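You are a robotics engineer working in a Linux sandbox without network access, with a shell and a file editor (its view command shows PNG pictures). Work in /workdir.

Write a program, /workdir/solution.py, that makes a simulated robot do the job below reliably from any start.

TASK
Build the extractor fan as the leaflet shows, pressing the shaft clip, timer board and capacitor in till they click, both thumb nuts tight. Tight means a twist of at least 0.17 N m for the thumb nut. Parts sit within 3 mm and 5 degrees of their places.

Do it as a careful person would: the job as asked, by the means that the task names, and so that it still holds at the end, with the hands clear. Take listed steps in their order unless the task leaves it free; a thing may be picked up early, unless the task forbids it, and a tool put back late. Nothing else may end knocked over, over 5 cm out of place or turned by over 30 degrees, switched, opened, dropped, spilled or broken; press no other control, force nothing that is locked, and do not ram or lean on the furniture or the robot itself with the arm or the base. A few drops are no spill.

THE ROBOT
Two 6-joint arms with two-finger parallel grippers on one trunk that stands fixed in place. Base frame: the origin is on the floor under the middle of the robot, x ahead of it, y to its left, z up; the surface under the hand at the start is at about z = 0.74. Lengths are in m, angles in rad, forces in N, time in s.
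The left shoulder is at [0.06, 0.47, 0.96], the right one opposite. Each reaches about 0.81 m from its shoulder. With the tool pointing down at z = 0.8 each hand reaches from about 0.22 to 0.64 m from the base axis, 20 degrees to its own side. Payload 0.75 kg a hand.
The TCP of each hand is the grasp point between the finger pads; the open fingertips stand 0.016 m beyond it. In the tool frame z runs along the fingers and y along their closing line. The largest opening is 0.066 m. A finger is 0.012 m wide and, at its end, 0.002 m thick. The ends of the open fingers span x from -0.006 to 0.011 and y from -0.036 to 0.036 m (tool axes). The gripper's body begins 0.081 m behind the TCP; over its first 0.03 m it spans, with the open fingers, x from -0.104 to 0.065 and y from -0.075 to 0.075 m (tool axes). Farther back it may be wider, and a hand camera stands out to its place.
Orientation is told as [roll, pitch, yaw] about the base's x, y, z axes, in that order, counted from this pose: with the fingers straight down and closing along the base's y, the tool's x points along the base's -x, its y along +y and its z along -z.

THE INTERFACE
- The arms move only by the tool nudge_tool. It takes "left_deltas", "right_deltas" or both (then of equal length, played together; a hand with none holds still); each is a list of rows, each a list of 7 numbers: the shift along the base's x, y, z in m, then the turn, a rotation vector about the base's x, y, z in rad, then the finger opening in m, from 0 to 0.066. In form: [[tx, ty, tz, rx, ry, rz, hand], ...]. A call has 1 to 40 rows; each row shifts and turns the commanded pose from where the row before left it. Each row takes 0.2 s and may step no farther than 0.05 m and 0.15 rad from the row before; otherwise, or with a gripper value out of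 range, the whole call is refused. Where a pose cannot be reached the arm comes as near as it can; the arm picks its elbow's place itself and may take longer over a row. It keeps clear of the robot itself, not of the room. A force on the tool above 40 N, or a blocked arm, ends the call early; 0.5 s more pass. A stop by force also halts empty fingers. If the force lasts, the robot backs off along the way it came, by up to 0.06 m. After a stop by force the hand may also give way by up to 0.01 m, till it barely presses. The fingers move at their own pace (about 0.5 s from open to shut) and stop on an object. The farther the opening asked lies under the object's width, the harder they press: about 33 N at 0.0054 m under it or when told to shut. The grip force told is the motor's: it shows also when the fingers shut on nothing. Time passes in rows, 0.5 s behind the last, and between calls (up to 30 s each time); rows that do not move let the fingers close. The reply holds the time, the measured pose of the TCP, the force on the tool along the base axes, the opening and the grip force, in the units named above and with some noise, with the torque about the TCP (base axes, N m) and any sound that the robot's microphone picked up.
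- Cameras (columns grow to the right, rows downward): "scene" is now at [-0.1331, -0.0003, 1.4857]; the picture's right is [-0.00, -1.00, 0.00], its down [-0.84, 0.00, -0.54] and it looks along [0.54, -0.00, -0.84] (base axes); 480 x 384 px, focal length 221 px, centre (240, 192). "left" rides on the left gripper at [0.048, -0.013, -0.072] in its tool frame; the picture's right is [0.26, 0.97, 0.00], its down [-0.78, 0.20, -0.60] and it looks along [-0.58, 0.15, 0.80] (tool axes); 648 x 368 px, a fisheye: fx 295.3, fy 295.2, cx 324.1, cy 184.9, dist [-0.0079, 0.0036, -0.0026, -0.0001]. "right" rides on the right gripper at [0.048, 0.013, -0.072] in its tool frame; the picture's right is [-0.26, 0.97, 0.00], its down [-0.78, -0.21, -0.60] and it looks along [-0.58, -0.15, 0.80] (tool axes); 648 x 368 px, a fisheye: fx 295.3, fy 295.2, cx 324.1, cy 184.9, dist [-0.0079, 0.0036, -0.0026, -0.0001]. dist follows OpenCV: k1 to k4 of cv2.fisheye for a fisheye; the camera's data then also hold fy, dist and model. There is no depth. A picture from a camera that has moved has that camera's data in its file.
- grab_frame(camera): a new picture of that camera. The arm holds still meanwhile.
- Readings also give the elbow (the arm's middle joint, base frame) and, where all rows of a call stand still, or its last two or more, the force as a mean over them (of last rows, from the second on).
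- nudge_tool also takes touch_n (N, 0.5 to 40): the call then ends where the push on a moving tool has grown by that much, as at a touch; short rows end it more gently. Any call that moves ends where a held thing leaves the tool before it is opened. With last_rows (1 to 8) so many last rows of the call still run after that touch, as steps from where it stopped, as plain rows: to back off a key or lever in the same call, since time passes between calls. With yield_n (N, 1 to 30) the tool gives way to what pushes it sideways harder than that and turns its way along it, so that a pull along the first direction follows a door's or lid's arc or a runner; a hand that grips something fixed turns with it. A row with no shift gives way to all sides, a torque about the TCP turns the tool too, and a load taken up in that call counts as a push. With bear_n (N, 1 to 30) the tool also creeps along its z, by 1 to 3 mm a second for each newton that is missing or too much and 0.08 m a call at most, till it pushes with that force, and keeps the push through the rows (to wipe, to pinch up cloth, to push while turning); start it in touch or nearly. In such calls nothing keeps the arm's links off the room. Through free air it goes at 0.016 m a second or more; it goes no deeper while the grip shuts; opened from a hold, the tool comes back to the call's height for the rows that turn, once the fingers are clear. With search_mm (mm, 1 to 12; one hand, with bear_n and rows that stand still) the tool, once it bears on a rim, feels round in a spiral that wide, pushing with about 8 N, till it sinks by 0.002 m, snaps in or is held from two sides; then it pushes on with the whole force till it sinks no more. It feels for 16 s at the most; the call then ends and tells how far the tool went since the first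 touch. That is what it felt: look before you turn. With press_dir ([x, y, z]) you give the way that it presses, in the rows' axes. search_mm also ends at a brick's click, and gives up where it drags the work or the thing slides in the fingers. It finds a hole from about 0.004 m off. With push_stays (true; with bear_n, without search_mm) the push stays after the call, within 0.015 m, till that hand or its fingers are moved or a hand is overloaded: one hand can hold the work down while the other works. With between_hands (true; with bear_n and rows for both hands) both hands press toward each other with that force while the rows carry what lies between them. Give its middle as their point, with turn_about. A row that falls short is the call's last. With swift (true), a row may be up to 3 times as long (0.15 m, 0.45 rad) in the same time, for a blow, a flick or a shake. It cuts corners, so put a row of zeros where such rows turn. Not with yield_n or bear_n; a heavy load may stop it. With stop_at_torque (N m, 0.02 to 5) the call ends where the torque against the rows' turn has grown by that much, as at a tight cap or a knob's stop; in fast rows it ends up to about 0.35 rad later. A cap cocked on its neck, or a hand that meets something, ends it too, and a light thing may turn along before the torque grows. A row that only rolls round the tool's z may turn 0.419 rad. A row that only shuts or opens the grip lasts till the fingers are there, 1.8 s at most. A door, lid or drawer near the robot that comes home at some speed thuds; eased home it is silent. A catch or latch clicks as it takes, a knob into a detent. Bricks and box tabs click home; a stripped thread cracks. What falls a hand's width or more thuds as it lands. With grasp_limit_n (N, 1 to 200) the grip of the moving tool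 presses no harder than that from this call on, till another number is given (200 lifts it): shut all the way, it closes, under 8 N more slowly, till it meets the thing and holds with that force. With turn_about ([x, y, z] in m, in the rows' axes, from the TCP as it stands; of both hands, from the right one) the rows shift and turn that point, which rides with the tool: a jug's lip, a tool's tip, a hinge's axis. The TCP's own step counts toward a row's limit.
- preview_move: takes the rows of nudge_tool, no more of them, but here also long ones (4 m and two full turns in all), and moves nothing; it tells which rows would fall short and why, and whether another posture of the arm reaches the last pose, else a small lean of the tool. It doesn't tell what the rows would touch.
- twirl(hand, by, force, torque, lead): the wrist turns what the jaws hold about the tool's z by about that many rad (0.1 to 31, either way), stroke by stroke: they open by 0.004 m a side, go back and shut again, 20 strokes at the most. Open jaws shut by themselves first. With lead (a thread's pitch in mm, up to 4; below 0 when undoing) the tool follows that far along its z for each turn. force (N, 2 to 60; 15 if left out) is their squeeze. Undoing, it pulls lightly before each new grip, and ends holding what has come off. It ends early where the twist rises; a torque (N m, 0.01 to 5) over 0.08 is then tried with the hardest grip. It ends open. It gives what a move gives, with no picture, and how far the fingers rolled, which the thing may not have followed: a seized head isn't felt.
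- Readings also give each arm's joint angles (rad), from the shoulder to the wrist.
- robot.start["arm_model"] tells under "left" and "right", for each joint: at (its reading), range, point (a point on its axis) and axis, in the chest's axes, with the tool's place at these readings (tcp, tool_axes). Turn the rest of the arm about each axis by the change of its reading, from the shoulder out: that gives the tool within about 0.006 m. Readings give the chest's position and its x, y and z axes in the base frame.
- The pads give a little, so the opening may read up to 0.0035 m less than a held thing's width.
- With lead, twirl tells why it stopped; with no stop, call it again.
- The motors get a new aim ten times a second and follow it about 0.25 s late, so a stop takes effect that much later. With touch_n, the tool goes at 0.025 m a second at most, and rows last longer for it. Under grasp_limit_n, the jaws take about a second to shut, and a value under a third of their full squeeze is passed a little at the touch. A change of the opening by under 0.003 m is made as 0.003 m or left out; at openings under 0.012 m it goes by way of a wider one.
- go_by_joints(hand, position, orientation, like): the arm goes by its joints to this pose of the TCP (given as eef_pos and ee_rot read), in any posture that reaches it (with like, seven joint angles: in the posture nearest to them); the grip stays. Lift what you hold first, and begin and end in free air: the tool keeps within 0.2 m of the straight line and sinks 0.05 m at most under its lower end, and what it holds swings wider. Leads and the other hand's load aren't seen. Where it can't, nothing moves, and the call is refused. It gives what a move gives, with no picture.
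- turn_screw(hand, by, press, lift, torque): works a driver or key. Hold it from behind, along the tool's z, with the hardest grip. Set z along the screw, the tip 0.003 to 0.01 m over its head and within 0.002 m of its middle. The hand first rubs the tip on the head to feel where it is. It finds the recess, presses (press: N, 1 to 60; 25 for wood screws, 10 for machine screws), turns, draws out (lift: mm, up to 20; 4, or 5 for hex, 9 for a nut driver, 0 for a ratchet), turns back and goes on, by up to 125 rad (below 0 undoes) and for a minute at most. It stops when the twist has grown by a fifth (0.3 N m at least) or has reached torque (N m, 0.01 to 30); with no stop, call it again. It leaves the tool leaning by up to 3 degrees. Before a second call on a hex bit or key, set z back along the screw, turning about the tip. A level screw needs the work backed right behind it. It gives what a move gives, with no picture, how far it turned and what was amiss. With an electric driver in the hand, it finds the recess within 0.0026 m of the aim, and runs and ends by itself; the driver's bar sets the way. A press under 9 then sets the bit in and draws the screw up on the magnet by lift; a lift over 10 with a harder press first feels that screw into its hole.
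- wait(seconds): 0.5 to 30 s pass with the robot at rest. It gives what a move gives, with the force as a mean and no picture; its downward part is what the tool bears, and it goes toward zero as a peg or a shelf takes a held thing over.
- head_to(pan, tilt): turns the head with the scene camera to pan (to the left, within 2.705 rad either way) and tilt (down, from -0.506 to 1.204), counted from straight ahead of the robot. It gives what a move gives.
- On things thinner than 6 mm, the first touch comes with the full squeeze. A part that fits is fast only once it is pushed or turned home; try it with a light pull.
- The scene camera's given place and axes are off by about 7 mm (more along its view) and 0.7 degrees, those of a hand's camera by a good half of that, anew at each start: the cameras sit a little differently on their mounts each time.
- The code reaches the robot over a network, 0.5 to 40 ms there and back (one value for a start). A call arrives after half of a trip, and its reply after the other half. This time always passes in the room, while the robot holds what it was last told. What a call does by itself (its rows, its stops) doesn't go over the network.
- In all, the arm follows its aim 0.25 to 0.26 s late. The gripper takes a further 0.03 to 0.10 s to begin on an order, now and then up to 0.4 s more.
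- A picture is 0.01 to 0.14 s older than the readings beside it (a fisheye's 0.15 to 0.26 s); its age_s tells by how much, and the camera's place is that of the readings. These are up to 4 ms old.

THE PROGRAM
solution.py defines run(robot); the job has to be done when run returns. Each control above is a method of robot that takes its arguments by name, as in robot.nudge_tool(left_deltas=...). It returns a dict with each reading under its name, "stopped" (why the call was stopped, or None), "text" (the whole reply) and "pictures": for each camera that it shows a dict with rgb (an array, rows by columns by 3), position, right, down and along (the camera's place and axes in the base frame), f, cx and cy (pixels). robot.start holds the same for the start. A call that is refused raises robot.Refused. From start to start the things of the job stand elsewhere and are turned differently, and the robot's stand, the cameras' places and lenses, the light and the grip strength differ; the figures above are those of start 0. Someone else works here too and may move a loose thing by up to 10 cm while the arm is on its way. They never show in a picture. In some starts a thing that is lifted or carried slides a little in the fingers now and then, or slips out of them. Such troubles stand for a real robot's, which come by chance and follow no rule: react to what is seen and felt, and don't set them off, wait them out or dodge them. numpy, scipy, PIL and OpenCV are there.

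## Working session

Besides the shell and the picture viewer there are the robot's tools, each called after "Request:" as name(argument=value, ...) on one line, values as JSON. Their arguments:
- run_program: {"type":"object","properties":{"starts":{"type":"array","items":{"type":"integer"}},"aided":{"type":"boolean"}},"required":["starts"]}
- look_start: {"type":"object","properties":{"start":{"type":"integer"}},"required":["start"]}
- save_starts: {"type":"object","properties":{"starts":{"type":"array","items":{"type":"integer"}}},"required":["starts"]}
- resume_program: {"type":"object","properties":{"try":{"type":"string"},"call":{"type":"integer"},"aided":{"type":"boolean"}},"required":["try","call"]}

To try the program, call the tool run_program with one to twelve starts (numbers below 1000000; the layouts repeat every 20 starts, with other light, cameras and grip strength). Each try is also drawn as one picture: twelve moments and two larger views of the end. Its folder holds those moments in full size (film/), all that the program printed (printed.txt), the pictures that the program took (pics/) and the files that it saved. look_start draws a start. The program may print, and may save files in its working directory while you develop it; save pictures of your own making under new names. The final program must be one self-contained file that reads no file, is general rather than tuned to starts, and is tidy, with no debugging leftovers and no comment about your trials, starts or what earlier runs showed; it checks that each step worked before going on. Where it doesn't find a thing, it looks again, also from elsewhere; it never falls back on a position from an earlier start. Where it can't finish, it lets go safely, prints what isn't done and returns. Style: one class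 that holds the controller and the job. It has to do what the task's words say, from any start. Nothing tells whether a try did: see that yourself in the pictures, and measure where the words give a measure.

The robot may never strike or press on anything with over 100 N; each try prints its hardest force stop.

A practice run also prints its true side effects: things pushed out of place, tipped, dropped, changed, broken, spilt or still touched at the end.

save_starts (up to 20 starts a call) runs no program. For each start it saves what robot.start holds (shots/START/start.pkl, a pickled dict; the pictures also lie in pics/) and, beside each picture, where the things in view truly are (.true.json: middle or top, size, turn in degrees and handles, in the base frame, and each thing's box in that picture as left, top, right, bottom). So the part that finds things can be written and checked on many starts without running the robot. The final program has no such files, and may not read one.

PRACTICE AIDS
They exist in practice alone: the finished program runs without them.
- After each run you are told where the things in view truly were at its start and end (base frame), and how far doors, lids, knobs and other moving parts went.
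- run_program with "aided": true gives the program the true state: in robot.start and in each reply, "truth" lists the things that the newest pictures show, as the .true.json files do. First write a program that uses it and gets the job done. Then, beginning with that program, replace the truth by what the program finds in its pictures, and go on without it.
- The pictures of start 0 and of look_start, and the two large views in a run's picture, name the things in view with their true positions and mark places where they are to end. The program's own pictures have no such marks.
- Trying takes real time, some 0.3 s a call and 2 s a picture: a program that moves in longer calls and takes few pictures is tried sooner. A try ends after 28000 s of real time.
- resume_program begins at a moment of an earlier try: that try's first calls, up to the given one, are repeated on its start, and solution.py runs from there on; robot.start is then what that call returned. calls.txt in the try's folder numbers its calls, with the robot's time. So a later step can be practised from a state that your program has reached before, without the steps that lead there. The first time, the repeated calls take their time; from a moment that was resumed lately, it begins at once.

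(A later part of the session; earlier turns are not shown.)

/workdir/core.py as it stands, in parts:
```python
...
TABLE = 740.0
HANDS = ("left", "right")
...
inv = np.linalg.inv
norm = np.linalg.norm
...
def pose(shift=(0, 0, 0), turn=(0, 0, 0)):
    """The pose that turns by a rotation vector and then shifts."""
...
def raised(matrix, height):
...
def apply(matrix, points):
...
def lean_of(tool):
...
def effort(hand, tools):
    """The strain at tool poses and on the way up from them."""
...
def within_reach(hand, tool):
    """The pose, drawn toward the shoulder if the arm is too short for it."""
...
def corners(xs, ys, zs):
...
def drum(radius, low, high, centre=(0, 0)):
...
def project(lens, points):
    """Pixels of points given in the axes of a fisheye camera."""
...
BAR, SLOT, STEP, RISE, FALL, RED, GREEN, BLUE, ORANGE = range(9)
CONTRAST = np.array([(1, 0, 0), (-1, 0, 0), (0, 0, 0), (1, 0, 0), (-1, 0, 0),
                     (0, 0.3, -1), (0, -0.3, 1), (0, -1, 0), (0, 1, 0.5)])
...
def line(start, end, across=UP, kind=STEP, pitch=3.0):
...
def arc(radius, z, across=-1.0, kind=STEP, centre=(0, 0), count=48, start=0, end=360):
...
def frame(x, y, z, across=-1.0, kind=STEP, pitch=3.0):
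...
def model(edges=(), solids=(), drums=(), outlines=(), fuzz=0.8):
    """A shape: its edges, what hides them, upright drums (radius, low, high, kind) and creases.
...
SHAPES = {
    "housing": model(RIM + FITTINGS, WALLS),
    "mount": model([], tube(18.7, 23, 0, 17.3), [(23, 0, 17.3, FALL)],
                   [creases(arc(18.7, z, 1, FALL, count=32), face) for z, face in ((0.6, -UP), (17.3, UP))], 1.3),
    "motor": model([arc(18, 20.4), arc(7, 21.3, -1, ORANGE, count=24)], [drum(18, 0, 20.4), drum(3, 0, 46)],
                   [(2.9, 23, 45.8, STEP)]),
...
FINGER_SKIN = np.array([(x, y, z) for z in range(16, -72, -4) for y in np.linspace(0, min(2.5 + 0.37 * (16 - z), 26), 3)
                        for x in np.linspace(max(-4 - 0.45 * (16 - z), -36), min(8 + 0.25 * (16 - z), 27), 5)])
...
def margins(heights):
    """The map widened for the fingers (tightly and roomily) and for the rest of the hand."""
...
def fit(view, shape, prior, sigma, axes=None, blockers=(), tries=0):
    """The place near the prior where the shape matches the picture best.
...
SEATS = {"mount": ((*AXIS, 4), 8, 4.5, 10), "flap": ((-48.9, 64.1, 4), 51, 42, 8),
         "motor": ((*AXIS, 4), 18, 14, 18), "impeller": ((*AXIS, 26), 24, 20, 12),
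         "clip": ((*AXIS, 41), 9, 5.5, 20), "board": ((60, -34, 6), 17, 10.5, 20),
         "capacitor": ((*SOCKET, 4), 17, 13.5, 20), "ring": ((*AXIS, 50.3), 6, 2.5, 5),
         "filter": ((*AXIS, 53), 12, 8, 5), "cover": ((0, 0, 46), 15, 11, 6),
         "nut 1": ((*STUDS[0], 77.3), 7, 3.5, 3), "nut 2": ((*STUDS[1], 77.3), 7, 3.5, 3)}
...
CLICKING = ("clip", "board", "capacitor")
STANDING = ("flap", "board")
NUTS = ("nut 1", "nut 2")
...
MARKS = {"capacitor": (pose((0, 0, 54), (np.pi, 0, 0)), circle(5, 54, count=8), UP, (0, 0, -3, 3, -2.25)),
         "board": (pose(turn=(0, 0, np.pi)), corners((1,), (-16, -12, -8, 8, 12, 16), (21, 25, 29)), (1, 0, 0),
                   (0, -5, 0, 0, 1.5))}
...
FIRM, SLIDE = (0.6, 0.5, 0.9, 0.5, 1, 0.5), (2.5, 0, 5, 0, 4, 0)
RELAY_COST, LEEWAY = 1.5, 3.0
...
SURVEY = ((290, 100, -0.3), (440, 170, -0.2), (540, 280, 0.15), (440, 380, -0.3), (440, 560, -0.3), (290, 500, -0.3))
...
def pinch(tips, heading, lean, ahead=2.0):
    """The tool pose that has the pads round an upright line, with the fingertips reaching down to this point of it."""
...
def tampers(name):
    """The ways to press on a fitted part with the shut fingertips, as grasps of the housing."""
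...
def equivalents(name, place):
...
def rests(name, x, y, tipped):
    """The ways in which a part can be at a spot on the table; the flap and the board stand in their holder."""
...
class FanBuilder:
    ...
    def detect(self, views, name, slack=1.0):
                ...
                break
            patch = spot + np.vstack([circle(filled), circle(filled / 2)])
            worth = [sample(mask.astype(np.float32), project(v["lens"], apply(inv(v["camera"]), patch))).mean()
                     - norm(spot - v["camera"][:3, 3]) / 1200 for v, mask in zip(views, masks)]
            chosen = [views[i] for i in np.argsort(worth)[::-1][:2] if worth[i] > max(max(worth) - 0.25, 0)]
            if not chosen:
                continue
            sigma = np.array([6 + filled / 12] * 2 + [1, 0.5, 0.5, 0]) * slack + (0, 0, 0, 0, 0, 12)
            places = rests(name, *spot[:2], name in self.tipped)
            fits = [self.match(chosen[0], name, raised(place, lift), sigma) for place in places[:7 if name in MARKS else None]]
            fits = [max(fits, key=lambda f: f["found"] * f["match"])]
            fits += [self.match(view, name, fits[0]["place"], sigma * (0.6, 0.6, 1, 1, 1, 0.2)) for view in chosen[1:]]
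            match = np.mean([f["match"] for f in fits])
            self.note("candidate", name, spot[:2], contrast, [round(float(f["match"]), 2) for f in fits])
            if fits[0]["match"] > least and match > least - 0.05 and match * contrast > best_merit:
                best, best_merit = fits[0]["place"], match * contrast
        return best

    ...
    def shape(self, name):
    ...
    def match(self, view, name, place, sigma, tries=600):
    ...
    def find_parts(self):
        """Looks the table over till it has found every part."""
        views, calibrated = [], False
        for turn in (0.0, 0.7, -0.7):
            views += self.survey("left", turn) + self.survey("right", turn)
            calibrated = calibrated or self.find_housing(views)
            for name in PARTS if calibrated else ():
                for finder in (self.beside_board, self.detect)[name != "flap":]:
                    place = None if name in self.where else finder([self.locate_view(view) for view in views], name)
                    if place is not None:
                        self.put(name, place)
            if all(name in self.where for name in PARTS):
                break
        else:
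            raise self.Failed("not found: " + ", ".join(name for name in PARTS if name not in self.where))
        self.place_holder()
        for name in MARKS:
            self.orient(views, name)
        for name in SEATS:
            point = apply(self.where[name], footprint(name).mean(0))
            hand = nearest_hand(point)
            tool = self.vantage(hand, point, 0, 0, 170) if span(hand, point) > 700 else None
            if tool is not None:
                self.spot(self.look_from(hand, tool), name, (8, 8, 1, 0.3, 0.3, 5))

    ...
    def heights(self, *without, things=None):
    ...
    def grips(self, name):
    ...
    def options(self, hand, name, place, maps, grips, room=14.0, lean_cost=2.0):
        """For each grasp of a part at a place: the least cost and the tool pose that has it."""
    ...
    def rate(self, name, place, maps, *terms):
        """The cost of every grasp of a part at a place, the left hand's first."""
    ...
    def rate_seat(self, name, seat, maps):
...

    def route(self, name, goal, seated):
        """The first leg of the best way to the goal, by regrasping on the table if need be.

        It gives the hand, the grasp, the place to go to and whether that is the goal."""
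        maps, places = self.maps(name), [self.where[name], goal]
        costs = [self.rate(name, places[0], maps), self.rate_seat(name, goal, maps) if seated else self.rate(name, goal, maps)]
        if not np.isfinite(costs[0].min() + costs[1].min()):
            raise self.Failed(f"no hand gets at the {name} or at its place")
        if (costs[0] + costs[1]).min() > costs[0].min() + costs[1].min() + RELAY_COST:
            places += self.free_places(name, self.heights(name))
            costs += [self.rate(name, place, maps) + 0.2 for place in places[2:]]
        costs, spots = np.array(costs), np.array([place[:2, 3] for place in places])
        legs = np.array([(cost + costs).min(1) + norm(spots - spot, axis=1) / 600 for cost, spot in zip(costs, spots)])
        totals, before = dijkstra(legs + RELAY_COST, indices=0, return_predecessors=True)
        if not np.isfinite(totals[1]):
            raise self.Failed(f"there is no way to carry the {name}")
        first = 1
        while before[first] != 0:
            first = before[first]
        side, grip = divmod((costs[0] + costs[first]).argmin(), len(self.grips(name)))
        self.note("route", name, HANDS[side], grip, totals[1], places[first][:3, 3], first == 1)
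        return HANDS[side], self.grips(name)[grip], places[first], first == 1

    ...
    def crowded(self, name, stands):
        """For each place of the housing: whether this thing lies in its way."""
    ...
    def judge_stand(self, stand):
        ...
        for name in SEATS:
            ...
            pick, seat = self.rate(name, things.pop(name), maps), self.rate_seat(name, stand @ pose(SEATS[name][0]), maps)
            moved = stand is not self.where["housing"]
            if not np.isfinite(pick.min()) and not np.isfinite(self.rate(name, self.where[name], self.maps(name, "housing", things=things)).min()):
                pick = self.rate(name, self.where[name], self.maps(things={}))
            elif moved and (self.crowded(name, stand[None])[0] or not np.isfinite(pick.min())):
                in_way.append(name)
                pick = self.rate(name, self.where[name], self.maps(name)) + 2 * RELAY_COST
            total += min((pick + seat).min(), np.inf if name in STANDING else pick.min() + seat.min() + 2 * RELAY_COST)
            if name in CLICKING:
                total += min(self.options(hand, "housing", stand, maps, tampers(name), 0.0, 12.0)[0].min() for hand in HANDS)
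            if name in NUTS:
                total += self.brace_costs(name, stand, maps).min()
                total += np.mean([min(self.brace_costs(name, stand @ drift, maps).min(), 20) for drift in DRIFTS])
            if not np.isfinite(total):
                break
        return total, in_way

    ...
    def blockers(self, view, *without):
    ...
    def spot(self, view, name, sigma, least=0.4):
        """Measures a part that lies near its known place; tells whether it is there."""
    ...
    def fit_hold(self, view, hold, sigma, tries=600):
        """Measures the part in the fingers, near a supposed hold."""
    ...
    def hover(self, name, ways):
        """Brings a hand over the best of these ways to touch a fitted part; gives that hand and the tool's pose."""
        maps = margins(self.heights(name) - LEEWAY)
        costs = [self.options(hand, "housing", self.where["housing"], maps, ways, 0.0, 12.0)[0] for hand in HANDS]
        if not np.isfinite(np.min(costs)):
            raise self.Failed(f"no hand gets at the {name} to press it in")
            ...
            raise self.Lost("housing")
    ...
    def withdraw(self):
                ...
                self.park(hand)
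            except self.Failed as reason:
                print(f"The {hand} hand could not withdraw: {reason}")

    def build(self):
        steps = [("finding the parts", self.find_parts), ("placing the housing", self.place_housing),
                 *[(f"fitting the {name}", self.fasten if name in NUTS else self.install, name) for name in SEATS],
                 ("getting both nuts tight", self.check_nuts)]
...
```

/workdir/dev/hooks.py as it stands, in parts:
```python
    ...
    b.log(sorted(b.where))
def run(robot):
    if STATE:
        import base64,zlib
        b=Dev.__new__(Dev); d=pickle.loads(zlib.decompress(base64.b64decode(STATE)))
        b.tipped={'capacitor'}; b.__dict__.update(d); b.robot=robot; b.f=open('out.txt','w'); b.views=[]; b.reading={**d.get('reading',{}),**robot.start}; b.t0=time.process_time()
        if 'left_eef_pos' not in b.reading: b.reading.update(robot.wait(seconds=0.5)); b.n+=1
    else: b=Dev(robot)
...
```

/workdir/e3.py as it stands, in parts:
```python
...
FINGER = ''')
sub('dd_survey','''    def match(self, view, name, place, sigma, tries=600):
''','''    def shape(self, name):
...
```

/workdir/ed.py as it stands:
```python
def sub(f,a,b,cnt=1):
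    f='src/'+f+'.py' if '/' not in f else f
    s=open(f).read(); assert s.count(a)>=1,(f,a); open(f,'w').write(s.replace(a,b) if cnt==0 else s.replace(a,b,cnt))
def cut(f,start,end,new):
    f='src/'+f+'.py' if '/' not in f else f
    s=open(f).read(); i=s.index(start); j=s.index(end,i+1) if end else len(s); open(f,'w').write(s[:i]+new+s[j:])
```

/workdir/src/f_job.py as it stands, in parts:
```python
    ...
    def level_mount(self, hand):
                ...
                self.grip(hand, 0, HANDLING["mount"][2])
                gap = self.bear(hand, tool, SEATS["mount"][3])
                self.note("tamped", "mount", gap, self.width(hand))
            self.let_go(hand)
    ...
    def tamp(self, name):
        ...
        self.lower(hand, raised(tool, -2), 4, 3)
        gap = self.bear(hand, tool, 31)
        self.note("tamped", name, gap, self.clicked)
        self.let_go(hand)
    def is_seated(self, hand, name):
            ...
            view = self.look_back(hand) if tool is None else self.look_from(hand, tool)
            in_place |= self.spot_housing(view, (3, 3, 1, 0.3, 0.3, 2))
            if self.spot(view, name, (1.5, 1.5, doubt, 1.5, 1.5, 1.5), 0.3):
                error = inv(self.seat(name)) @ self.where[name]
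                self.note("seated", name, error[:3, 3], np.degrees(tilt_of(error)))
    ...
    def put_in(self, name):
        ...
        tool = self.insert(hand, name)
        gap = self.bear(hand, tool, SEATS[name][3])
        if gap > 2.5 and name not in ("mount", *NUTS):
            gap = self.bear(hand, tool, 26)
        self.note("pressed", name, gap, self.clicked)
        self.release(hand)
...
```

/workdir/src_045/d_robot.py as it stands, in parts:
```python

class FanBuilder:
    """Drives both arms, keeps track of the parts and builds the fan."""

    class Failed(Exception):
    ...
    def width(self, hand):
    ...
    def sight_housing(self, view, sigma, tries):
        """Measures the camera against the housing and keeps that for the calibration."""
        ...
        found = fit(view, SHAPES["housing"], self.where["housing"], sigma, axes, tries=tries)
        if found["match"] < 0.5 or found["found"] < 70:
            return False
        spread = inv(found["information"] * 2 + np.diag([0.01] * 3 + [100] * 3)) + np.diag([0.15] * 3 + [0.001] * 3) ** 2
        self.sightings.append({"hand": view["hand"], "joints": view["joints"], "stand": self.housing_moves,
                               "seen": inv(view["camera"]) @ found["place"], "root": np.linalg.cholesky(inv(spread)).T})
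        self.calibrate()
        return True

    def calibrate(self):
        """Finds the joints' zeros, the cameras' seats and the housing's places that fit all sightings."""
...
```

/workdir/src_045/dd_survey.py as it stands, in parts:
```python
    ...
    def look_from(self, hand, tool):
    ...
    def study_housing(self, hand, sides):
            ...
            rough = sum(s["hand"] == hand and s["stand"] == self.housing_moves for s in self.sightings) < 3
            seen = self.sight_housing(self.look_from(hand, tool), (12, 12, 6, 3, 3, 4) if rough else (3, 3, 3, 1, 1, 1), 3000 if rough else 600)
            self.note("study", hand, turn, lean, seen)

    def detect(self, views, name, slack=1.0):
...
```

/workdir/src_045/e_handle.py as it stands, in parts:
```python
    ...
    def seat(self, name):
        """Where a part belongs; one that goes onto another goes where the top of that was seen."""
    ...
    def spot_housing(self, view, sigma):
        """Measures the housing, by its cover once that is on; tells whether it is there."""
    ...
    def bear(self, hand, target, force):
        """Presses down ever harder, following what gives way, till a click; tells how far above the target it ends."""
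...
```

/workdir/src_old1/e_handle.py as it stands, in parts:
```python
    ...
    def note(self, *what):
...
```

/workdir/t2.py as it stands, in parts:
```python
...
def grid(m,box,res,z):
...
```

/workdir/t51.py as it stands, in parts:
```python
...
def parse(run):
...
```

```bash
cd /workdir && cat > p2.py <<'E'
from ed import *
sub('f_job','''            in_place |= self.spot_housing(view, (3, 3, 1, 0.3, 0.3, 2))
''','''            in_place |= self.spot_housing(view, (3, 3, 1, 0.3, 0.3, 2))
            self.where[name] = min(self.where[name], place, key=lambda p: norm((p - self.seat(name))[:3, 3]))
''')
sub('dd_survey','''            seen = self.sight_housing(self.look_from(hand, tool), (12, 12, 6, 3, 3, 4) if rough else (3, 3, 3, 1, 1, 1), 3000 if rough else 600)
            self.note("study", hand, turn, lean, seen)
''','''            sigma, tries = ((12, 12, 6, 3, 3, 4), 3000) if rough else ((3, 3, 3, 1, 1, 1), 600)
            self.sight_housing(self.look_from(hand, tool), sigma, tries)
            self.note("study", hand, turn, lean, len(self.sightings))
''')
sub('d_robot','''        if found["match"] < 0.5 or found["found"] < 70:
            return False
''','''        if found["match"] < 0.5 or found["found"] < 70:
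            return
''')
sub('d_robot','''        self.calibrate()
        return True
''','''        self.calibrate()
''')
sub('f_job','''                gap = self.bear(hand, tool, SEATS["mount"][3])
                self.note("tamped", "mount", gap, self.width(hand))''','''                self.bear(hand, tool, SEATS["mount"][3])
                self.note("tamped", "mount", self.gap(hand, tool), self.width(hand))''')
sub('f_job','''        gap = self.bear(hand, tool, 31)
        self.note("tamped", name, gap, self.clicked)''','''        self.bear(hand, tool, 31)
        self.note("tamped", name, self.gap(hand, tool), self.clicked)''')
sub('f_job','''        gap = self.bear(hand, tool, SEATS[name][3])
        if gap > 2.5 and name not in ("mount", *NUTS):
            gap = self.bear(hand, tool, 26)
        self.note("pressed", name, gap, self.clicked)''','''        if self.bear(hand, tool, SEATS[name][3]) > 2.5 and name not in ("mount", *NUTS):
            self.bear(hand, tool, 26)
        self.note("pressed", name, self.gap(hand, tool), self.clicked)''')
E
PYTHONPATH=. python3 p2.py; grep -n "sight_housing" src/*.py | cut -c1-120; awk 'length>120 && !/self.note\(/ {print FILENAME":"FNR": "$0}' src/*.py; cat src/b_shapes.py src/c_fit.py
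```

```text
src/d_robot.py:229:    def sight_housing(self, view, sigma, tries):
src/dd_survey.py:39:            self.sight_housing(self.look_from(hand, tool), sigma, tries)
src/dd_survey.py:154:                self.sight_housing(self.locate_view(view), (3, 3, 3, 1, 1, 1), 600)
src/b_shapes.py:86:             line((52, -8, 5), (52, -58, 5), (-1, 0, 0), RISE), line((54, -4.1, 18.8), (65, -4.1, 18.8), (0, 1, 0), RISE)]
src/b_shapes.py:130:     "motor": model([arc(18.1, z) for z in (0.7, 6.8, 13.9, 20.4)], SHAPES["motor"]["solids"], SHAPES["motor"]["drums"], [], 1.0),
src/b_shapes.py:131:     "nut": model([arc(12.2, 14), arc(12.2, 3.8), arc(7.5, 0, count=28), arc(3.6, 0, count=16), arc(2.5, 14, 1, RISE, count=16)],
src/b_shapes.py:170:     return cv2.dilate(heights, cv2.getStructuringElement(cv2.MORPH_ELLIPSE if size < 12 else cv2.MORPH_RECT, (size, size)))
src/c_fit.py:113:         strength = np.where(kind <= SLOT, ridge - np.abs(slope) / 2, np.where(kind == STEP, norm(high - low, axis=2), slope) / 2)
src/c_fit.py:158:     pixels = project(view["lens"], apply(inv(view["camera"]), corners(range(200, 720, 10), range(-400, 650, 10), (TABLE,))))
src/c_fit.py:181:     merit = (inside - around)[..., 0] * np.minimum(1.5 * around[..., 1], 1) ** 2 * (grid[..., 0] > 190) * (grid[..., 0] < 790)
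src/cc_parts.py:130:     tools = [pinch((-x, -y, 75.3), heading, lean) for heading in np.arange(24) * np.pi / 12 for lean in (0.2, 0.4, 0.6, 0.75)]
src/d_robot.py:45:                 "points": apply(chest, np.array(arm["point"])[JOINTS] * 1000), "axes": axes / norm(axes, axis=1)[:, None]}
src/d_robot.py:235:         spread = inv(found["information"] * 2 + np.diag([0.01] * 3 + [100] * 3)) + np.diag([0.15] * 3 + [0.001] * 3) ** 2
src/d_robot.py:273:             if errors.max() < 7 or sum(s["hand"] == worst["hand"] and s["stand"] == worst["stand"] for s in self.sightings) < 4:
src/dd_survey.py:8:         tools = np.array([tool_at(point, bearing(hand, point) + side, slope) @ pose((0.33 * far - 48, 0, 72 - 0.94 * far))
src/dd_survey.py:27:         return [self.look_from(hand, within_reach(hand, tool_at((x, side * y, 1040), turn, lean))) for x, y, lean in SURVEY]
src/dd_survey.py:66:             fits = [self.match(chosen[0], name, raised(place, lift), sigma) for place in places[:7 if name in MARKS else None]]
src/dd_survey.py:221:                 place = max(equivalents(sought, place), key=lambda p: p[:3, 0] @ last[:3, 0]) @ inv(last) @ self.where[name]
src/de_plan.py:21:                 for place in rests(name, x, y, name in self.tipped) if headroom(heights, apply(place, footprint(name))) > -1]
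src/de_plan.py:55:         costs = [self.rate(name, places[0], maps), self.rate_seat(name, goal, maps) if seated else self.rate(name, goal, maps)]
src/de_plan.py:111:                 cost = effort(hand, goals[:, None] @ (turns @ grips[i][0])).min(1) + lean_cost * lean_of(grips[i][0]) ** 2
src/de_plan.py:128:             pick, seat = self.rate(name, things.pop(name), maps), self.rate_seat(name, stand @ pose(SEATS[name][0]), maps)
src/de_plan.py:130:             if not np.isfinite(pick.min()) and not np.isfinite(self.rate(name, self.where[name], self.maps(name, "housing", things=things)).min()):
src/de_plan.py:137:                 total += min(self.options(hand, "housing", stand, maps, tampers(name), 0.0, 12.0)[0].min() for hand in HANDS)
src/e_handle.py:59:         found = fit(view, self.shape(name), tool @ hold, sigma, tool @ pose((2, 0, 9)), self.blockers(view, name), tries)
src/e_handle.py:66:         found, slid = self.fit_hold(view, self.taken[hand], play), self.fit_hold(view, self.taken[hand], play + SLIDE, 3000)
src/e_handle.py:125:         if not self.spot(self.look_from(hand, within_reach(hand, raised(tool, rise + 18))), name, (6, 6, 1, slant, slant, 4)):
src/f_job.py:171:         if not self.spot_housing(self.look_from(hand, within_reach(hand, raised(tools[way], 30))), (4, 4, 3, 0.3, 0.3, 2)):

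# ---------------------------------------------------------------- models of the parts
# An edge is a row: point, tangent, a vector across it, kind. A BAR is a bright strip and a SLOT a dark one,
# that vector being the half width. A STEP is a change of any sort. The other kinds tell how the picture
# changes along the vector: it gets brighter, darker, or takes on a colour.
BAR, SLOT, STEP, RISE, FALL, RED, GREEN, BLUE, ORANGE = range(9)
CONTRAST = np.array([(1, 0, 0), (-1, 0, 0), (0, 0, 0), (1, 0, 0), (-1, 0, 0),
                     (0, 0.3, -1), (0, -0.3, 1), (0, -1, 0), (0, 1, 0.5)])
UP = np.array([0.0, 0.0, 1.0])


def line(start, end, across=UP, kind=STEP, pitch=3.0):
    start, end = np.array(start, float), np.array(end, float)
    count = max(2, int(norm(end - start) / pitch))
    points = start + np.outer((np.arange(count) + 0.5) / count, end - start)
    return np.c_[points, np.tile(np.r_[(end - start) / norm(end - start), across, kind], (count, 1))]


def arc(radius, z, across=-1.0, kind=STEP, centre=(0, 0), count=48, start=0, end=360):
    out = circle(1, 0, (0, 0), count, start, end)
    points = circle(radius, z, centre, count, start, end)
    return np.c_[points, -out[:, 1], out[:, 0], out[:, 2], out * across, np.full(count, kind)]


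def frame(x, y, z, across=-1.0, kind=STEP, pitch=3.0):
    return np.vstack([line((3 - x, s * y, z), (x - 3, s * y, z), (0, s * across, 0), kind, pitch) for s in (-1, 1)]
                     + [line((s * x, 3 - y, z), (s * x, y - 3, z), (s * across, 0, 0), kind, pitch) for s in (-1, 1)])


def creases(edges, face):
    """Edges between a face and the side that their vector points away from; they count where they are an outline."""
    return np.c_[edges, np.tile(face, (len(edges), 1))]


def plate(border, face, kind, pitch=1.5):
    """The creases of a flat plate; face is half its thickness and the border runs clockwise about it."""
    face, rows = np.array(face, float), []
    for start, end in border:
        inward = np.cross(np.subtract(end, start), face)
        for side in (-face, face):
            rows.append(creases(line(start + side, end + side, inward / norm(inward), kind, pitch), side / norm(side)))
    return np.vstack(rows)


def model(edges=(), solids=(), drums=(), outlines=(), fuzz=0.8):
    """A shape: its edges, what hides them, upright drums (radius, low, high, kind) and creases.

    fuzz tells by how many pixels its edges may stray in a picture."""
    outlines = list(outlines)
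    for radius, low, high, kind in drums:
        count = int(np.clip(4 * radius, 12, 64))
        outlines += [creases(arc(radius, z, -1, kind, count=count), face) for z, face in ((low, -UP), (high, UP))]
    return {"edges": np.vstack([np.zeros((0, 10)), *edges]), "solids": list(solids), "drums": list(drums),
            "creases": np.vstack([np.zeros((0, 13)), *outlines]), "fuzz": fuzz}


def outline(shape, eye):
    """The edges of a shape together with its outline as it looks from the eye."""
    rows = shape["creases"].copy()
    sight = eye - rows[:, :3]
    rim = ((sight * rows[:, 6:9]).sum(1) < 0) != ((sight * rows[:, 10:]).sum(1) > 0)
    rows[:, 6:9] -= rows[:, 10:]
    edges = [shape["edges"], rows[rim, :10]]
    for radius, low, high, kind in shape["drums"]:
        if norm(eye[:2]) > 1.1 * radius:
            for side in (-1, 1):
                angle = np.arctan2(eye[1], eye[0]) + side * np.arccos(radius / norm(eye[:2]))
                out = np.array([np.cos(angle), np.sin(angle), 0])
                edges.append(line(radius * out + (low + 1) * UP, radius * out + (high - 1) * UP, -out, kind, 1.5))
    return np.vstack(edges)


AXIS = (-22.0, 0.0)
SOCKET = (60.0, 26.0)
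STUDS = ((75.0, 60.0), (-75.0, -60.0))

RIM = [frame(88.75, 73.75, 52, 1.25, BAR), arc(55.7, 56.3, 1.1, BAR, AXIS, 80, -178, 88),
       line((-74.3, 3, 50.3), (-74.3, 70, 50.3), (1.25, 0, 0), BAR),
       line((-23.5, 60, 50.3), (-23.5, 70, 50.3), (1.25, 0, 0), BAR),
       line((-69, 98.1, 43.3), (-28, 98.1, 43.3), (0, -1, 0), RISE),
       line((-72, 78, 43.3), (-72, 95, 43.3), (1, 0, 0), RISE),
       line((-25.1, 78, 43.3), (-25.1, 95, 43.3), (-1, 0, 0), RISE),
       *[arc(5.5, 69.6, -1, RISE, stud, 12) for stud in STUDS]]
FITTINGS = [arc(51.5, 51, 1.5, BAR, AXIS, 40, -178, 88), arc(25, 11.4, 1.1, BAR, AXIS, 40),
            arc(14.7, 20.3, 1, BAR, SOCKET, 24), line((65.6, -8, 18.8), (65.6, -58, 18.8), (1, 0, 0), RISE),
            line((52, -8, 5), (52, -58, 5), (-1, 0, 0), RISE), line((54, -4.1, 18.8), (65, -4.1, 18.8), (0, 1, 0), RISE)]
WALLS = [*[box((-90, 90), (s * 72.5, s * 75), (0, 52)) for s in (-1, 1)],
         *[box((s * 87.5, s * 90), (-75, 75), (0, 52)) for s in (-1, 1)],
         *tube(53.7, 57, 0, 56.3, AXIS, -180, 90), *tube(50.5, 54, 0, 50.5, AXIS, -180, 90),
         box((-75.6, -73), (0, 73), (0, 50.3)), box((-24.8, -22.2), (52, 73), (0, 50.3)),
         *[drum(5.5, 0, 69.6, stud) for stud in STUDS], *[drum(3, 69, 84, stud) for stud in STUDS],
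         box((-72, -25), (75, 98), (0, 43.3)), box((-90, 90), (-75, 75), (0, 4))]
SLOTS = [(a, b, 9.5 * row) for a, b in ((-62, -24.3), (-20, 20), (24.3, 62)) for row in range(-6, 7)
         if a != -20 or abs(row) > 2]
FLAP_BORDER = [((22.7, 0, 2), (22.7, 0, 44)), ((22.7, 0, 44.5), (17.5, 0, 44.5)), ((15.7, 0, 46), (13.4, 0, 58)),
               ((9, 0, 62), (-9, 0, 62)), ((-13.4, 0, 58), (-15.7, 0, 46)), ((-17.5, 0, 44.5), (-22.7, 0, 44.5)),
               ((-22.7, 0, 44), (-22.7, 0, 2))]
BOARD_BORDER = [((0, -25, 1), (0, -25, 58)), ((0, -25, 58), (0, 25, 58)), ((0, 25, 58), (0, 25, 1))]

SHAPES = {
    "housing": model(RIM + FITTINGS, WALLS),
    "mount": model([], tube(18.7, 23, 0, 17.3), [(23, 0, 17.3, FALL)],
                   [creases(arc(18.7, z, 1, FALL, count=32), face) for z, face in ((0.6, -UP), (17.3, UP))], 1.3),
    "motor": model([arc(18, 20.4), arc(7, 21.3, -1, ORANGE, count=24)], [drum(18, 0, 20.4), drum(3, 0, 46)],
                   [(2.9, 23, 45.8, STEP)]),
    "impeller": model([arc(38.2, 21, -1, STEP, count=64), arc(35.5, 21, 1, RISE), arc(8, 16, -1, RISE, count=24),
                       arc(3.1, 16, 1, RISE, count=12)], [drum(8, 0, 16), *tube(31, 37, 0, 20), drum(38, 0, 2)],
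                      [(38.2, 0, 21, BLUE)]),
    "clip": model([arc(4.2, 0, 1, RISE, count=24)], [drum(7.4, 0, 12)], [(7.35, 0, 11.55, RED)], [], 1.4),
    "capacitor": model([arc(11, 54, 1, RISE, count=32)], [drum(12.5, 0, 54)], [(12.7, 0, 54, STEP)]),
    "ring": model([arc(53.2, 2.4, count=64), arc(24.95, 14, 1.2, BAR), arc(23.75, 0)],
                  [*tube(23.8, 26.1, 0, 14), *tube(24, 53, 0, 2.4)]),
    "filter": model([arc(26.5, 14, -1, RISE, count=64)], [drum(29, 0, 14)], [(29, 0, 14, FALL)]),
    "nut": model([arc(12.2, 14, -1, RISE), arc(2.5, 14, 1, RISE, count=20)], [drum(12, 0, 14)]),
    "flap": model([], [box((-22.7, 22.7), (-1.5, 1.5), (0, 44.5)), box((-13, 13), (-1.5, 1.5), (0, 62))],
                  outlines=[plate(FLAP_BORDER, (0, 1.5, 0), ORANGE)]),
    "board": model([], [box((-0.8, 0.8), (-25, 25), (0, 58)), box((0, 12), (-21, -3), (18, 30)),
                        box((0, 8), (4, 20), (18, 36))], [], [plate(BOARD_BORDER, (0.8, 0, 0), GREEN)], 1.2),
    "cover": model([frame(92.8, 77.8, 26.3, -1, RISE, 4), *[arc(2.8, 26.3, 1, RISE, stud, 10) for stud in STUDS],
                    *[line((a + 2, y, 26.3), (b - 2, y, 26.3), (0, 1.8, 0), SLOT, 8) for a, b, y in SLOTS],
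                    *[line((x, y - 1, 26.3), (x, y + 1, 26.3), (side, 0, 0), RISE)
                      for a, b, y in SLOTS for x, side in ((a, -1), (b, 1))]],
                   [box((-93, 93), (-78, 78), (0, 26.3)), drum(17.2, 0, 41)]),
    "holder": model([frame(40, 45, 10)], [box((-40, 40), (-45, 45), (0, 10)), box((-19, 19), (-30, -15), (0, 24)),
                                          box((-19, 19), (15, 32), (0, 24))]),
}
# Bare metal mirrors the table where it is upright, so other edges of it show once it has tipped over.
TIPPED_SHAPES = {
    **SHAPES,
    "motor": model([arc(18.1, z) for z in (0.7, 6.8, 13.9, 20.4)], SHAPES["motor"]["solids"], SHAPES["motor"]["drums"], [], 1.0),
    "nut": model([arc(12.2, 14), arc(12.2, 3.8), arc(7.5, 0, count=28), arc(3.6, 0, count=16), arc(2.5, 14, 1, RISE, count=16)],
                 [drum(12, 3.8, 14), drum(7.5, 0, 3.8)], [], [], 1.0),
}

FINGER = [np.vstack([corners((-3, 7), (0, 1.5), (16,)), corners((-27, 17), (3, 22), (-36,))]),
          np.vstack([corners((-27, 17), (3, 22), (-33,)), corners((-35, 26), (4, 25), (-44, -70))])]


FINGER_SKIN = np.array([(x, y, z) for z in range(16, -72, -4) for y in np.linspace(0, min(2.5 + 0.37 * (16 - z), 26), 3)
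                        for x in np.linspace(max(-4 - 0.45 * (16 - z), -36), min(8 + 0.25 * (16 - z), 27), 5)])
HAND_SKIN = np.vstack([corners(np.linspace(-38, 32, 6), np.linspace(-77, 77, 11), (-79, -96)),
                       corners(np.linspace(-110, 65, 13), np.linspace(-30, 30, 5), (-81, -96, -111)),
                       corners((45, 60), (-25, 0, 25), (-68,)), *[circle(50, z) for z in range(-130, -260, -25)]])


def fingers(width):
    return [solid((piece + (0, width / 2, 0)) * (1, side, 1)) for piece in FINGER for side in (-1, 1)]


def finger_skin(width):
    return np.vstack([(FINGER_SKIN + (0, width / 2, 0)) * (1, side, 1) for side in (-1, 1)])


# ---------------------------------------------------------------- the room as a map of heights

CELL = 2.0


def relief(things):
    """Heights over a grid on the table, from pairs of a place and solids."""
    heights = np.full((1000, 500), TABLE, np.float32)
    for points in sorted((apply(place, s[1]) for place, solids in things for s in solids), key=lambda p: p[:, 2].max()):
        cells = np.round((points[:, :2] + (0, 1000)) / CELL * 16).astype(np.int32)
        cv2.fillConvexPoly(heights, cv2.convexHull(cells), float(points[:, 2].max()), shift=4)
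    return heights


def widened(heights, margin):
    size = 2 * int(round(margin / CELL)) + 1
    return cv2.dilate(heights, cv2.getStructuringElement(cv2.MORPH_ELLIPSE if size < 12 else cv2.MORPH_RECT, (size, size)))


def margins(heights):
    """The map widened for the fingers (tightly and roomily) and for the rest of the hand."""
    return [widened(heights, margin) for margin in (2, 6, 8)]


def headroom(heights, points):
    """How far the lowest of the points is above the map."""
    cells = np.round((points[..., :2] + (0, 1000)) / CELL).astype(int)
    return (points[..., 2] - heights[cells[..., 1].clip(0, 999), cells[..., 0].clip(0, 499)]).min(-1)


# ---------------------------------------------------------------- fitting a model to a picture

# A picture is burnt out where it is brighter than this; an edge that is missing there counts for less.
GLARE = 350


def in_sight(view, points, blockers):
    """Which points lie in the picture with neither the fingers nor a blocker before them."""
    eye = view["camera"][:3, 3]
    free = in_frame(view["lens"], project(view["lens"], apply(inv(view["camera"]), points)))
    for where, solids, margin in [(view["tool"], view["fingers"], 0.8), *[(w, s, 0.3) for w, s in blockers]]:
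        free &= ~hidden(apply(inv(where), points), apply(inv(where), eye), solids, margin)
    return free


def visible_edges(view, shape, place, blockers):
    """The edges of a shape at a place that the camera can see, in the base frame."""
    eye = apply(inv(place), view["camera"][:3, 3])
    edges = outline(shape, eye)
    edges = edges[~hidden(edges[:, :3], eye, shape["solids"])]
    points, turn = apply(place, edges[:, :3]), place[:3, :3].T
    return np.c_[points, edges[:, 3:6] @ turn, edges[:, 6:9] @ turn, edges[:, 9]][in_sight(view, points, blockers)]


def edge_pixels(view, edges):
    """Where edges lie in the picture: pixel, tangent, normal and half width."""
    local = inv(view["camera"])
    centre, ahead, aside = (project(view["lens"], apply(local, edges[:, :3] + shift))
                            for shift in (0, edges[:, 3:6] * 0.5, edges[:, 6:9]))
    tangent = (ahead - centre) / (norm(ahead - centre, axis=1)[:, None] + 1e-9)
    normal = np.c_[-tangent[:, 1], tangent[:, 0]]
    half = ((aside - centre) * normal).sum(1)
    normal *= np.where(half < 0, -1, 1)[:, None]
    return centre, tangent, normal, np.where(edges[:, 9] <= SLOT, np.abs(half).clip(1), 0)


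def find_edges(view, edges, reach):
    """The strongest fitting edge near each model edge: its pixel, normal, offset and weight."""
    centre, tangent, normal, half = edge_pixels(view, edges)
    offsets = np.arange(-reach, reach + 0.01, 0.5)

    def slope(shift):
        spots = centre[:, None] + (offsets + shift[:, None])[..., None] * normal[:, None]
        return sum(sample(view["features"], spots + (along * tangent + 0.7 * normal)[:, None])
                   - sample(view["features"], spots + (along * tangent - 0.7 * normal)[:, None])
                   for along in (-1.3, 0, 1.3)) / 3

    kind = edges[:, 9:].astype(int)
    change = slope(-half) - (slope(half) * (kind <= SLOT)[..., None] if (kind <= SLOT).any() else 0)
    strength = np.where(kind == STEP, norm(change, axis=2), (change * CONTRAST[kind]).sum(2))
    peaks = (strength[:, 1:-1] >= strength[:, :-2]) & (strength[:, 1:-1] >= strength[:, 2:])
    merit = peaks * np.sqrt(strength[:, 1:-1].clip(0)) * np.exp(-0.7 * (offsets[1:-1] / reach) ** 2)
    best, each = merit.argmax(1) + 1, np.arange(len(edges))
    before, top, after = (strength[each, best + k] for k in (-1, 0, 1))
    offset = offsets[best] + 0.25 * np.clip((before - after) / (before - 2 * top + after - 1e-9), -2, 2)
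    weight = np.clip((top - 3) / 12, 0, 1) * (merit.max(1) > 0)
    return centre + normal * offset[:, None], normal, offset, weight


def shifted(place, axes, change):
    return axes @ pose(change[:3], change[3:]) @ inv(axes) @ place


def refine(view, shape, prior, sigma, axes, blockers, change, reaches):
    """Gauss-Newton steps on a change of the prior place, given in axes and held back by sigma."""
    local = inv(view["camera"])
    information, found, count = np.zeros((6, 6)), 0.0, 0
    for reach in reaches:
        place = shifted(prior, axes, change)
        edges = visible_edges(view, shape, place, blockers)
        if len(edges) < 8:
            break
        target, normal, offset, weight = find_edges(view, edges, reach)
        glare = sample(view["features"], target - normal * offset[:, None])[:, 0] > GLARE
        own = apply(inv(place), edges[:, :3])

        def across(trial):
            return (project(view["lens"], apply(local @ shifted(prior, axes, trial), own)) * normal).sum(1)

        goal, start, first = (target * normal).sum(1), across(change), change
        steps = np.array([1e-2] * 3 + [1e-4] * 3)
        jacobian = np.stack([(across(change + d) - start) / s for d, s in zip(np.diag(steps), steps)], 1)
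        for scale in (0.5, 0.3, 0.2, 0.2):
            miss = goal - start - jacobian @ (change - first)
            trust = weight / (1 + (miss / (scale * reach)) ** 2) ** 2 * (4 / reach ** 2)
            information = jacobian.T @ (jacobian * trust[:, None])
            change = change + np.linalg.solve(information + np.diag(sigma ** -2.0),
                                              jacobian.T @ (trust * miss) - change / sigma ** 2)
        hits = weight * np.exp(-(miss / shape["fuzz"]) ** 2)
        found, count = hits.sum(), (1 - 0.7 * glare * (1 - hits)).sum()
    return {"place": shifted(prior, axes, change), "change": change, "information": information,
            "found": found, "match": found / max(count, 20)}


def guesses(view, shape, prior, sigma, axes, blockers, tries):
    """Promising changes of the prior place, from a random search on a blurred picture."""
    edges = visible_edges(view, shape, prior, blockers)
    if len(edges) < 8:
        return []
    edges = edges[::1 + len(edges) // 160]
    _, _, normal, half = edge_pixels(view, edges)
    own, local = apply(inv(axes), edges[:, :3]), inv(view["camera"]) @ axes
    kind, random = edges[:, 9].astype(int), np.random.default_rng(0)

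    def scores(changes, blur):
        image = cv2.GaussianBlur(view["features"], (0, 0), blur)
        moved = own @ Rotation.from_rotvec(changes[:, 3:]).as_matrix().transpose(0, 2, 1) + changes[:, None, :3]
        pixels = project(view["lens"], apply(local, moved))
        step = normal * (half + 1.6 * blur)[:, None]
        low, middle, high = (sample(image, pixels + k * step) for k in (-1, 0, 1))
        ridge, slope = (((change * CONTRAST[kind]).sum(2)) for change in (2 * middle - low - high, high - low))
        strength = np.where(kind <= SLOT, ridge - np.abs(slope) / 2, np.where(kind == STEP, norm(high - low, axis=2), slope) / 2)
        return (np.tanh(strength.clip(0) / 20) * in_frame(view["lens"], pixels)).mean(1) \
            - 0.004 * ((changes / sigma) ** 2).sum(1)

    changes = random.normal(size=(tries, 6)) * sigma
    changes = changes[np.argsort(-scores(changes, 2.5))[:12]]
    for spread, blur in ((0.3, 2.5), (0.2, 2.0), (0.12, 1.6), (0.07, 1.2)):
        near = changes[:, None] + random.normal(size=(12, tries // 30, 6)) * sigma * spread
        near[:, 0] = changes
        merit = scores(near.reshape(-1, 6), blur).reshape(12, -1)
        changes = near[np.arange(12), merit.argmax(1)]
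    return list(changes[np.argsort(-merit.max(1))[:4]])


def fit(view, shape, prior, sigma, axes=None, blockers=(), tries=0):
    """The place near the prior where the shape matches the picture best.

    sigma tells how far it may be shifted (mm) and turned (degrees) along and about the given axes."""
    sigma = np.r_[sigma[:3], np.radians(sigma[3:])]
    axes = prior if axes is None else axes
    starts = [np.zeros(6)] + (guesses(view, shape, prior, sigma, axes, blockers, tries) if tries else [])
    fits = [refine(view, shape, prior, sigma, axes, blockers, start, (6, 4, 2.5, 2)) for start in starts]
    return max(fits, key=lambda f: f["found"] - 0.3 * ((f["change"] / sigma) ** 2).sum())


# ---------------------------------------------------------------- searching pictures by colour

WOOD = (0, 0, -0.15)


def silhouette(view, points):
    """The pixels that the hull of these points covers."""
    mask = np.zeros(view["rgb"].shape[:2], np.uint8)
    pixels = project(view["lens"], apply(inv(view["camera"]), points))
    return cv2.fillConvexPoly(mask, cv2.convexHull(np.round(pixels).astype(np.int32)), 1) > 0


def tints(view):
    """Warmth, greenness and brightness of each pixel against the table's, and which pixels show the room."""
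    red, green, blue = cv2.split(np.log(cv2.GaussianBlur(view["rgb"].astype(np.float32), (0, 0), 0.8) + 8))
    colours = np.dstack([red - blue, green - (red + blue) / 2, (red + green + blue) / 3])
    shown = in_frame(view["lens"], np.dstack(np.mgrid[:368, :648][::-1]), 6)
    for half in np.split(finger_skin(view["width"]), 2):
        for z in range(16, -70, -8):
            shown &= ~silhouette(view, apply(view["tool"], half[np.abs(half[:, 2] - z + 4) < 9] * (1.15, 1, 1)))
    pixels = project(view["lens"], apply(inv(view["camera"]), corners(range(200, 720, 10), range(-400, 650, 10), (TABLE,))))
    table = sample(colours, pixels[sample(shown.astype(np.float32), pixels) > 0.9])
    return colours - np.median(table[table[:, 0] >= np.median(table[:, 0])], 0), shown


def likeness(colours, colour):
    return np.exp(-(((colours - np.float32(colour)) / np.float32([0.33, 0.13, 0.8])) ** 2).sum(-1))


def likely_spots(views, masks, colour, filled, free, height, count=30):
    """The spots on the table where the pictures most look like a patch of this colour and size."""
    step = 6 if filled > 60 else 3 if filled > 12 else 2
    grid = np.mgrid[100:900:step, -620:860:step, 1:2].transpose(1, 2, 3, 0)[:, :, 0] * (1, 1, TABLE + height)
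    radius = norm(np.mgrid[-free - 12:free + 13:step, -free - 12:free + 13:step], axis=0)
    kernels = [(radius <= filled).astype(np.float32), ((radius >= free) & (radius <= free + 12)).astype(np.float32)]
    sums = np.zeros(grid.shape[:2] + (3,), np.float32)
    for view, mask in zip(views, masks):
        x, y, z = view["camera"][:3, 3]
        near = np.hypot(grid[:, :1, 0] - x, grid[:1, :, 1] - y) < 1.4 * (z - TABLE)
        layers = np.dstack([likeness(view["tints"], colour) * mask, likeness(view["tints"], WOOD) * mask, mask])
        sums[near] += sample(layers, project(view["lens"], apply(inv(view["camera"]), grid[near])))
    inside, around = (cv2.filter2D(sums, -1, k / k.sum()) for k in kernels)
    inside, around = (share[..., :2] / (share[..., 2:] + 0.2) for share in (inside, around))
    merit = (inside - around)[..., 0] * np.minimum(1.5 * around[..., 1], 1) ** 2 * (grid[..., 0] > 190) * (grid[..., 0] < 790)
    spots = []
    while len(spots) < count and merit.max() > 0.06:
        spot = grid.reshape(-1, 3)[merit.argmax()]
        spots.append((spot, merit.max()))
        merit[norm(grid - spot, axis=2) < max(filled, 20)] = 0
    return spots
```

```bash
cd /workdir && cat > p3.py <<'E'
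from ed import *
sub('b_shapes','''(-1, 0, 0), RISE), line((54, -4.1, 18.8)''','''(-1, 0, 0), RISE),
            line((54, -4.1, 18.8)''')
cut('b_shapes','''    "motor": model([arc(18.1, z)''','''}

FINGER =''','''    "motor": model([arc(18.1, z) for z in (0.7, 6.8, 13.9, 20.4)], SHAPES["motor"]["solids"],
                   SHAPES["motor"]["drums"], fuzz=1.0),
    "nut": model([arc(12.2, 14), arc(12.2, 3.8), arc(7.5, 0, count=28), arc(3.6, 0, count=16),
                  arc(2.5, 14, 1, RISE, count=16)], [drum(12, 3.8, 14), drum(7.5, 0, 3.8)], fuzz=1.0),
''')
sub('b_shapes','''(-44, -70))])]


FINGER_SKIN''','''(-44, -70))])]
FINGER_SKIN''')
sub('b_shapes','''}

FINGER =''','''}
# A finger as two solids, and points on the outside of a finger and of the rest of the hand, in the tool's frame.
FINGER =''')
sub('b_shapes','''    return cv2.dilate(heights, cv2.getStructuringElement(cv2.MORPH_ELLIPSE if size < 12 else cv2.MORPH_RECT, (size, size)))''',
'''    kernel = cv2.getStructuringElement(cv2.MORPH_ELLIPSE if size < 12 else cv2.MORPH_RECT, (size, size))
    return cv2.dilate(heights, kernel)''')
sub('c_fit','''        ridge, slope = (((change * CONTRAST[kind]).sum(2)) for change in (2 * middle - low - high, high - low))
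        strength = np.where(kind <= SLOT, ridge - np.abs(slope) / 2, np.where(kind == STEP, norm(high - low, axis=2), slope) / 2)
''','''        ridge, slope = ((change * CONTRAST[kind]).sum(2) for change in (2 * middle - low - high, high - low))
        rise = np.where(kind == STEP, norm(high - low, axis=2), slope)
        strength = np.where(kind <= SLOT, ridge - np.abs(slope) / 2, rise / 2)
''')
sub('c_fit','''    pixels = project(view["lens"], apply(inv(view["camera"]), corners(range(200, 720, 10), range(-400, 650, 10), (TABLE,))))
''','''    top = corners(range(200, 720, 10), range(-400, 650, 10), (TABLE,))
    pixels = project(view["lens"], apply(inv(view["camera"]), top))
''')
sub('c_fit',''' ** 2 * (grid[..., 0] > 190) * (grid[..., 0] < 790)
''',''' ** 2
    merit[(grid[..., 0] <= 190) | (grid[..., 0] >= 790)] = 0
''')
sub('cc_parts','''    tools = [pinch((-x, -y, 75.3), heading, lean) for heading''','''    tools = [pinch((-x, -y, 75.3), heading, lean)
             for heading''')
sub('d_robot',''' * 1000), "axes": axes / norm''',''' * 1000),
                "axes": axes / norm''')
sub('d_robot','''[100] * 3)) + np.diag([0.15] * 3 + [0.001] * 3) ** 2
''','''[100] * 3))
        spread += np.diag([0.15] * 3 + [0.001] * 3) ** 2
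''')
sub('d_robot','''            if errors.max() < 7 or sum(s["hand"] == worst["hand"] and s["stand"] == worst["stand"] for s in self.sightings) < 4:
''','''            alike = sum(s["hand"] == worst["hand"] and s["stand"] == worst["stand"] for s in self.sightings)
            if errors.max() < 7 or alike < 4:
''')
sub('dd_survey','''slope) @ pose((0.33 * far - 48, 0, 72 - 0.94 * far))
                          for side''','''slope)
                          @ pose((0.33 * far - 48, 0, 72 - 0.94 * far)) for side''')
sub('dd_survey','''turn, lean))) for x, y, lean in SURVEY]''','''turn, lean)))
                for x, y, lean in SURVEY]''')
sub('dd_survey','''            places = rests(name, *spot[:2], name in self.tipped)
            fits = [self.match(chosen[0], name, raised(place, lift), sigma) for place in places[:7 if name in MARKS else None]]''',
'''            places = rests(name, *spot[:2], name in self.tipped)[:7 if name in MARKS else None]
            fits = [self.match(chosen[0], name, raised(place, lift), sigma) for place in places]''')
sub('dd_survey','''                place = max(equivalents(sought, place), key=lambda p: p[:3, 0] @ last[:3, 0]) @ inv(last) @ self.where[name]
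''','''                cover = max(equivalents(sought, place), key=lambda p: p[:3, 0] @ last[:3, 0])
                place = cover @ inv(last) @ self.where[name]
''')
sub('de_plan','''name in self.tipped) if headroom''','''name in self.tipped)
                if headroom''')
sub('de_plan','''        costs = [self.rate(name, places[0], maps), self.rate_seat(name, goal, maps) if seated else self.rate(name, goal, maps)]''',
'''        costs = [self.rate(name, places[0], maps), (self.rate_seat if seated else self.rate)(name, goal, maps)]''')
sub('de_plan','''                cost = effort(hand, goals[:, None] @ (turns @ grips[i][0])).min(1) + lean_cost * lean_of(grips[i][0]) ** 2
''','''                tool = grips[i][0]
                cost = effort(hand, goals[:, None] @ (turns @ tool)).min(1) + lean_cost * lean_of(tool) ** 2
''')
cut('de_plan','''        for name in SEATS:
            maps = self.maps(name, things=things)''','''            if name in NUTS:
                total +=''','''        moved = stand is not self.where["housing"]
        for name in SEATS:
            place = things.pop(name)
            maps = self.maps(things=things)
            pick, seat = self.rate(name, place, maps), self.rate_seat(name, stand @ pose(SEATS[name][0]), maps)
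            blocked = np.isinf(pick).all()
            if blocked and np.isinf(self.rate(name, place, self.maps("housing", things=things))).all():
                pick = self.rate(name, place, self.maps(things={}))
            elif moved and (blocked or self.crowded(name, stand[None])[0]):
                in_way.append(name)
                pick = self.rate(name, place, self.maps(name)) + 2 * RELAY_COST
            total += min((pick + seat).min(), np.inf if name in STANDING else pick.min() + seat.min() + 2 * RELAY_COST)
            if name in CLICKING:
                total += np.min(self.rate_touches(stand, maps, tampers(name)))
''')
sub('de_plan','''    def route(self''','''    def rate_touches(self, stand, maps, ways):
        """For each hand: the cost of these ways to touch something in the housing."""
        return [self.options(hand, "housing", stand, maps, ways, 0.0, 12.0)[0] for hand in HANDS]

    def route(self''')
sub('f_job','''        maps = margins(self.heights(name) - LEEWAY)
        costs = [self.options(hand, "housing", self.where["housing"], maps, ways, 0.0, 12.0)[0] for hand in HANDS]
''','''        costs = self.rate_touches(self.where["housing"], margins(self.heights(name) - LEEWAY), ways)
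''')
sub('e_handle','''        found = fit(view, self.shape(name), tool @ hold, sigma, tool @ pose((2, 0, 9)), self.blockers(view, name), tries)''',
'''        pads = tool @ pose((2, 0, 9))
        found = fit(view, self.shape(name), tool @ hold, sigma, pads, self.blockers(view, name), tries)''')
sub('e_handle','''        found, slid = self.fit_hold(view, self.taken[hand], play), self.fit_hold(view, self.taken[hand], play + SLIDE, 3000)
''','''        found = self.fit_hold(view, self.taken[hand], play)
        slid = self.fit_hold(view, self.taken[hand], play + SLIDE, 3000)
''')
sub('e_handle','''        if not self.spot(self.look_from(hand, within_reach(hand, raised(tool, rise + 18))), name, (6, 6, 1, slant, slant, 4)):''',
'''        view = self.look_from(hand, within_reach(hand, raised(tool, rise + 18)))
        if not self.spot(view, name, (6, 6, 1, slant, slant, 4)):''')
sub('f_job','''        if not self.spot_housing(self.look_from(hand, within_reach(hand, raised(tools[way], 30))), (4, 4, 3, 0.3, 0.3, 2)):''',
'''        view = self.look_from(hand, within_reach(hand, raised(tools[way], 30)))
        if not self.spot_housing(view, (4, 4, 3, 0.3, 0.3, 2)):''')
sub('f_job','''            except self.Failed as reason:
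                print(f"The {hand} hand''','''            except Exception as reason:
                print(f"The {hand} hand''')
sub('f_job','''            except self.Failed as reason:
                print(f"Stopped, as {reason}. Not done''','''            except Exception as reason:
                self.note("STOP", __import__("traceback").format_exc())
                print(f"Stopped: {reason}. Not done''')
sub('f_job','''    def build(self):
''','''    def build(self):
        """Does the leaflet's steps in their order; after one that fails it only lets go and tells what is left."""
''')
sub('d_robot','''
class FanBuilder''','''

class FanBuilder''') if not open('src/d_robot.py').read().startswith('\n\nclass') else None
E
PYTHONPATH=. python3 p3.py; cat > build.py <<'E'
"""python3 build.py [final | dev/eX.py [runs/RUN/stateN.pkl]]"""
import sys,glob,re,base64,zlib
src=''.join(open(f).read() for f in sorted(glob.glob('src/*.py'))).replace('#INIT\n','')
open('core.py','w').write(src)
if sys.argv[1:]==['final']:
    src=re.sub(r'^ *self\.note\(.*\n','',src,flags=re.M).rstrip('\n')+'\n\n\ndef run(robot):\n    FanBuilder(robot).build()\n'
    src=re.sub(r'\n{4,}','\n\n\n',src)
elif len(sys.argv)>1:
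    src=src+open('dev/hooks.py').read()+open(sys.argv[1]).read()
    src+='\nSTATE=%r\n'%(base64.b64encode(zlib.compress(open(sys.argv[2],'rb').read())) if len(sys.argv)>2 else None)
open('solution.py','w').write(src); compile(src,'solution.py','exec')
E
python3 build.py final; awk 'length>120' solution.py; wc solution.py; python3 -m pyflakes solution.py 2>&1 | head; python3 -m pycodestyle --max-line-length=120 solution.py 2>&1 | head -3; grep -n -B3 "^class" solution.py; grep -n "note" solution.py
cat > lint.py <<'E'
import ast,re,collections
s=open('solution.py').read(); t=ast.parse(s)
names=collections.Counter(re.findall(r'[A-Za-z_]\w*',s))
for n in ast.walk(t):
    if isinstance(n,(ast.FunctionDef,ast.ClassDef)) and names[n.name]<2: print('unused',n.name)
    if isinstance(n,ast.FunctionDef):
        st={x.id for x in ast.walk(n) if isinstance(x,ast.Name) and isinstance(x.ctx,ast.Store)}|{a.arg for a in n.args.args}
        ld={x.id for x in ast.walk(n) if isinstance(x,ast.Name) and isinstance(x.ctx,ast.Load)}
        if st-ld-{'_'}: print(n.name,st-ld-{'_'})
for n in t.body:
    if isinstance(n,ast.Assign):
        for x in ast.walk(n.targets[0]):
            if isinstance(x,ast.Name) and names[x.id]<2: print('unused const',x.id)
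E
python3 lint.py
```

```text
  1961  12922 103750 solution.py
python3.13: No module named pyflakes
python3.13: No module named pycodestyle
763-    return [flat(x, y, yaw) for yaw in turns[:{"cover": 6, "housing": 12}.get(name, 1)]]
764-
765-
766:class FanBuilder:
unused rays
unused run
unused __init__
options {'self'}
nut_work {'self'}
```

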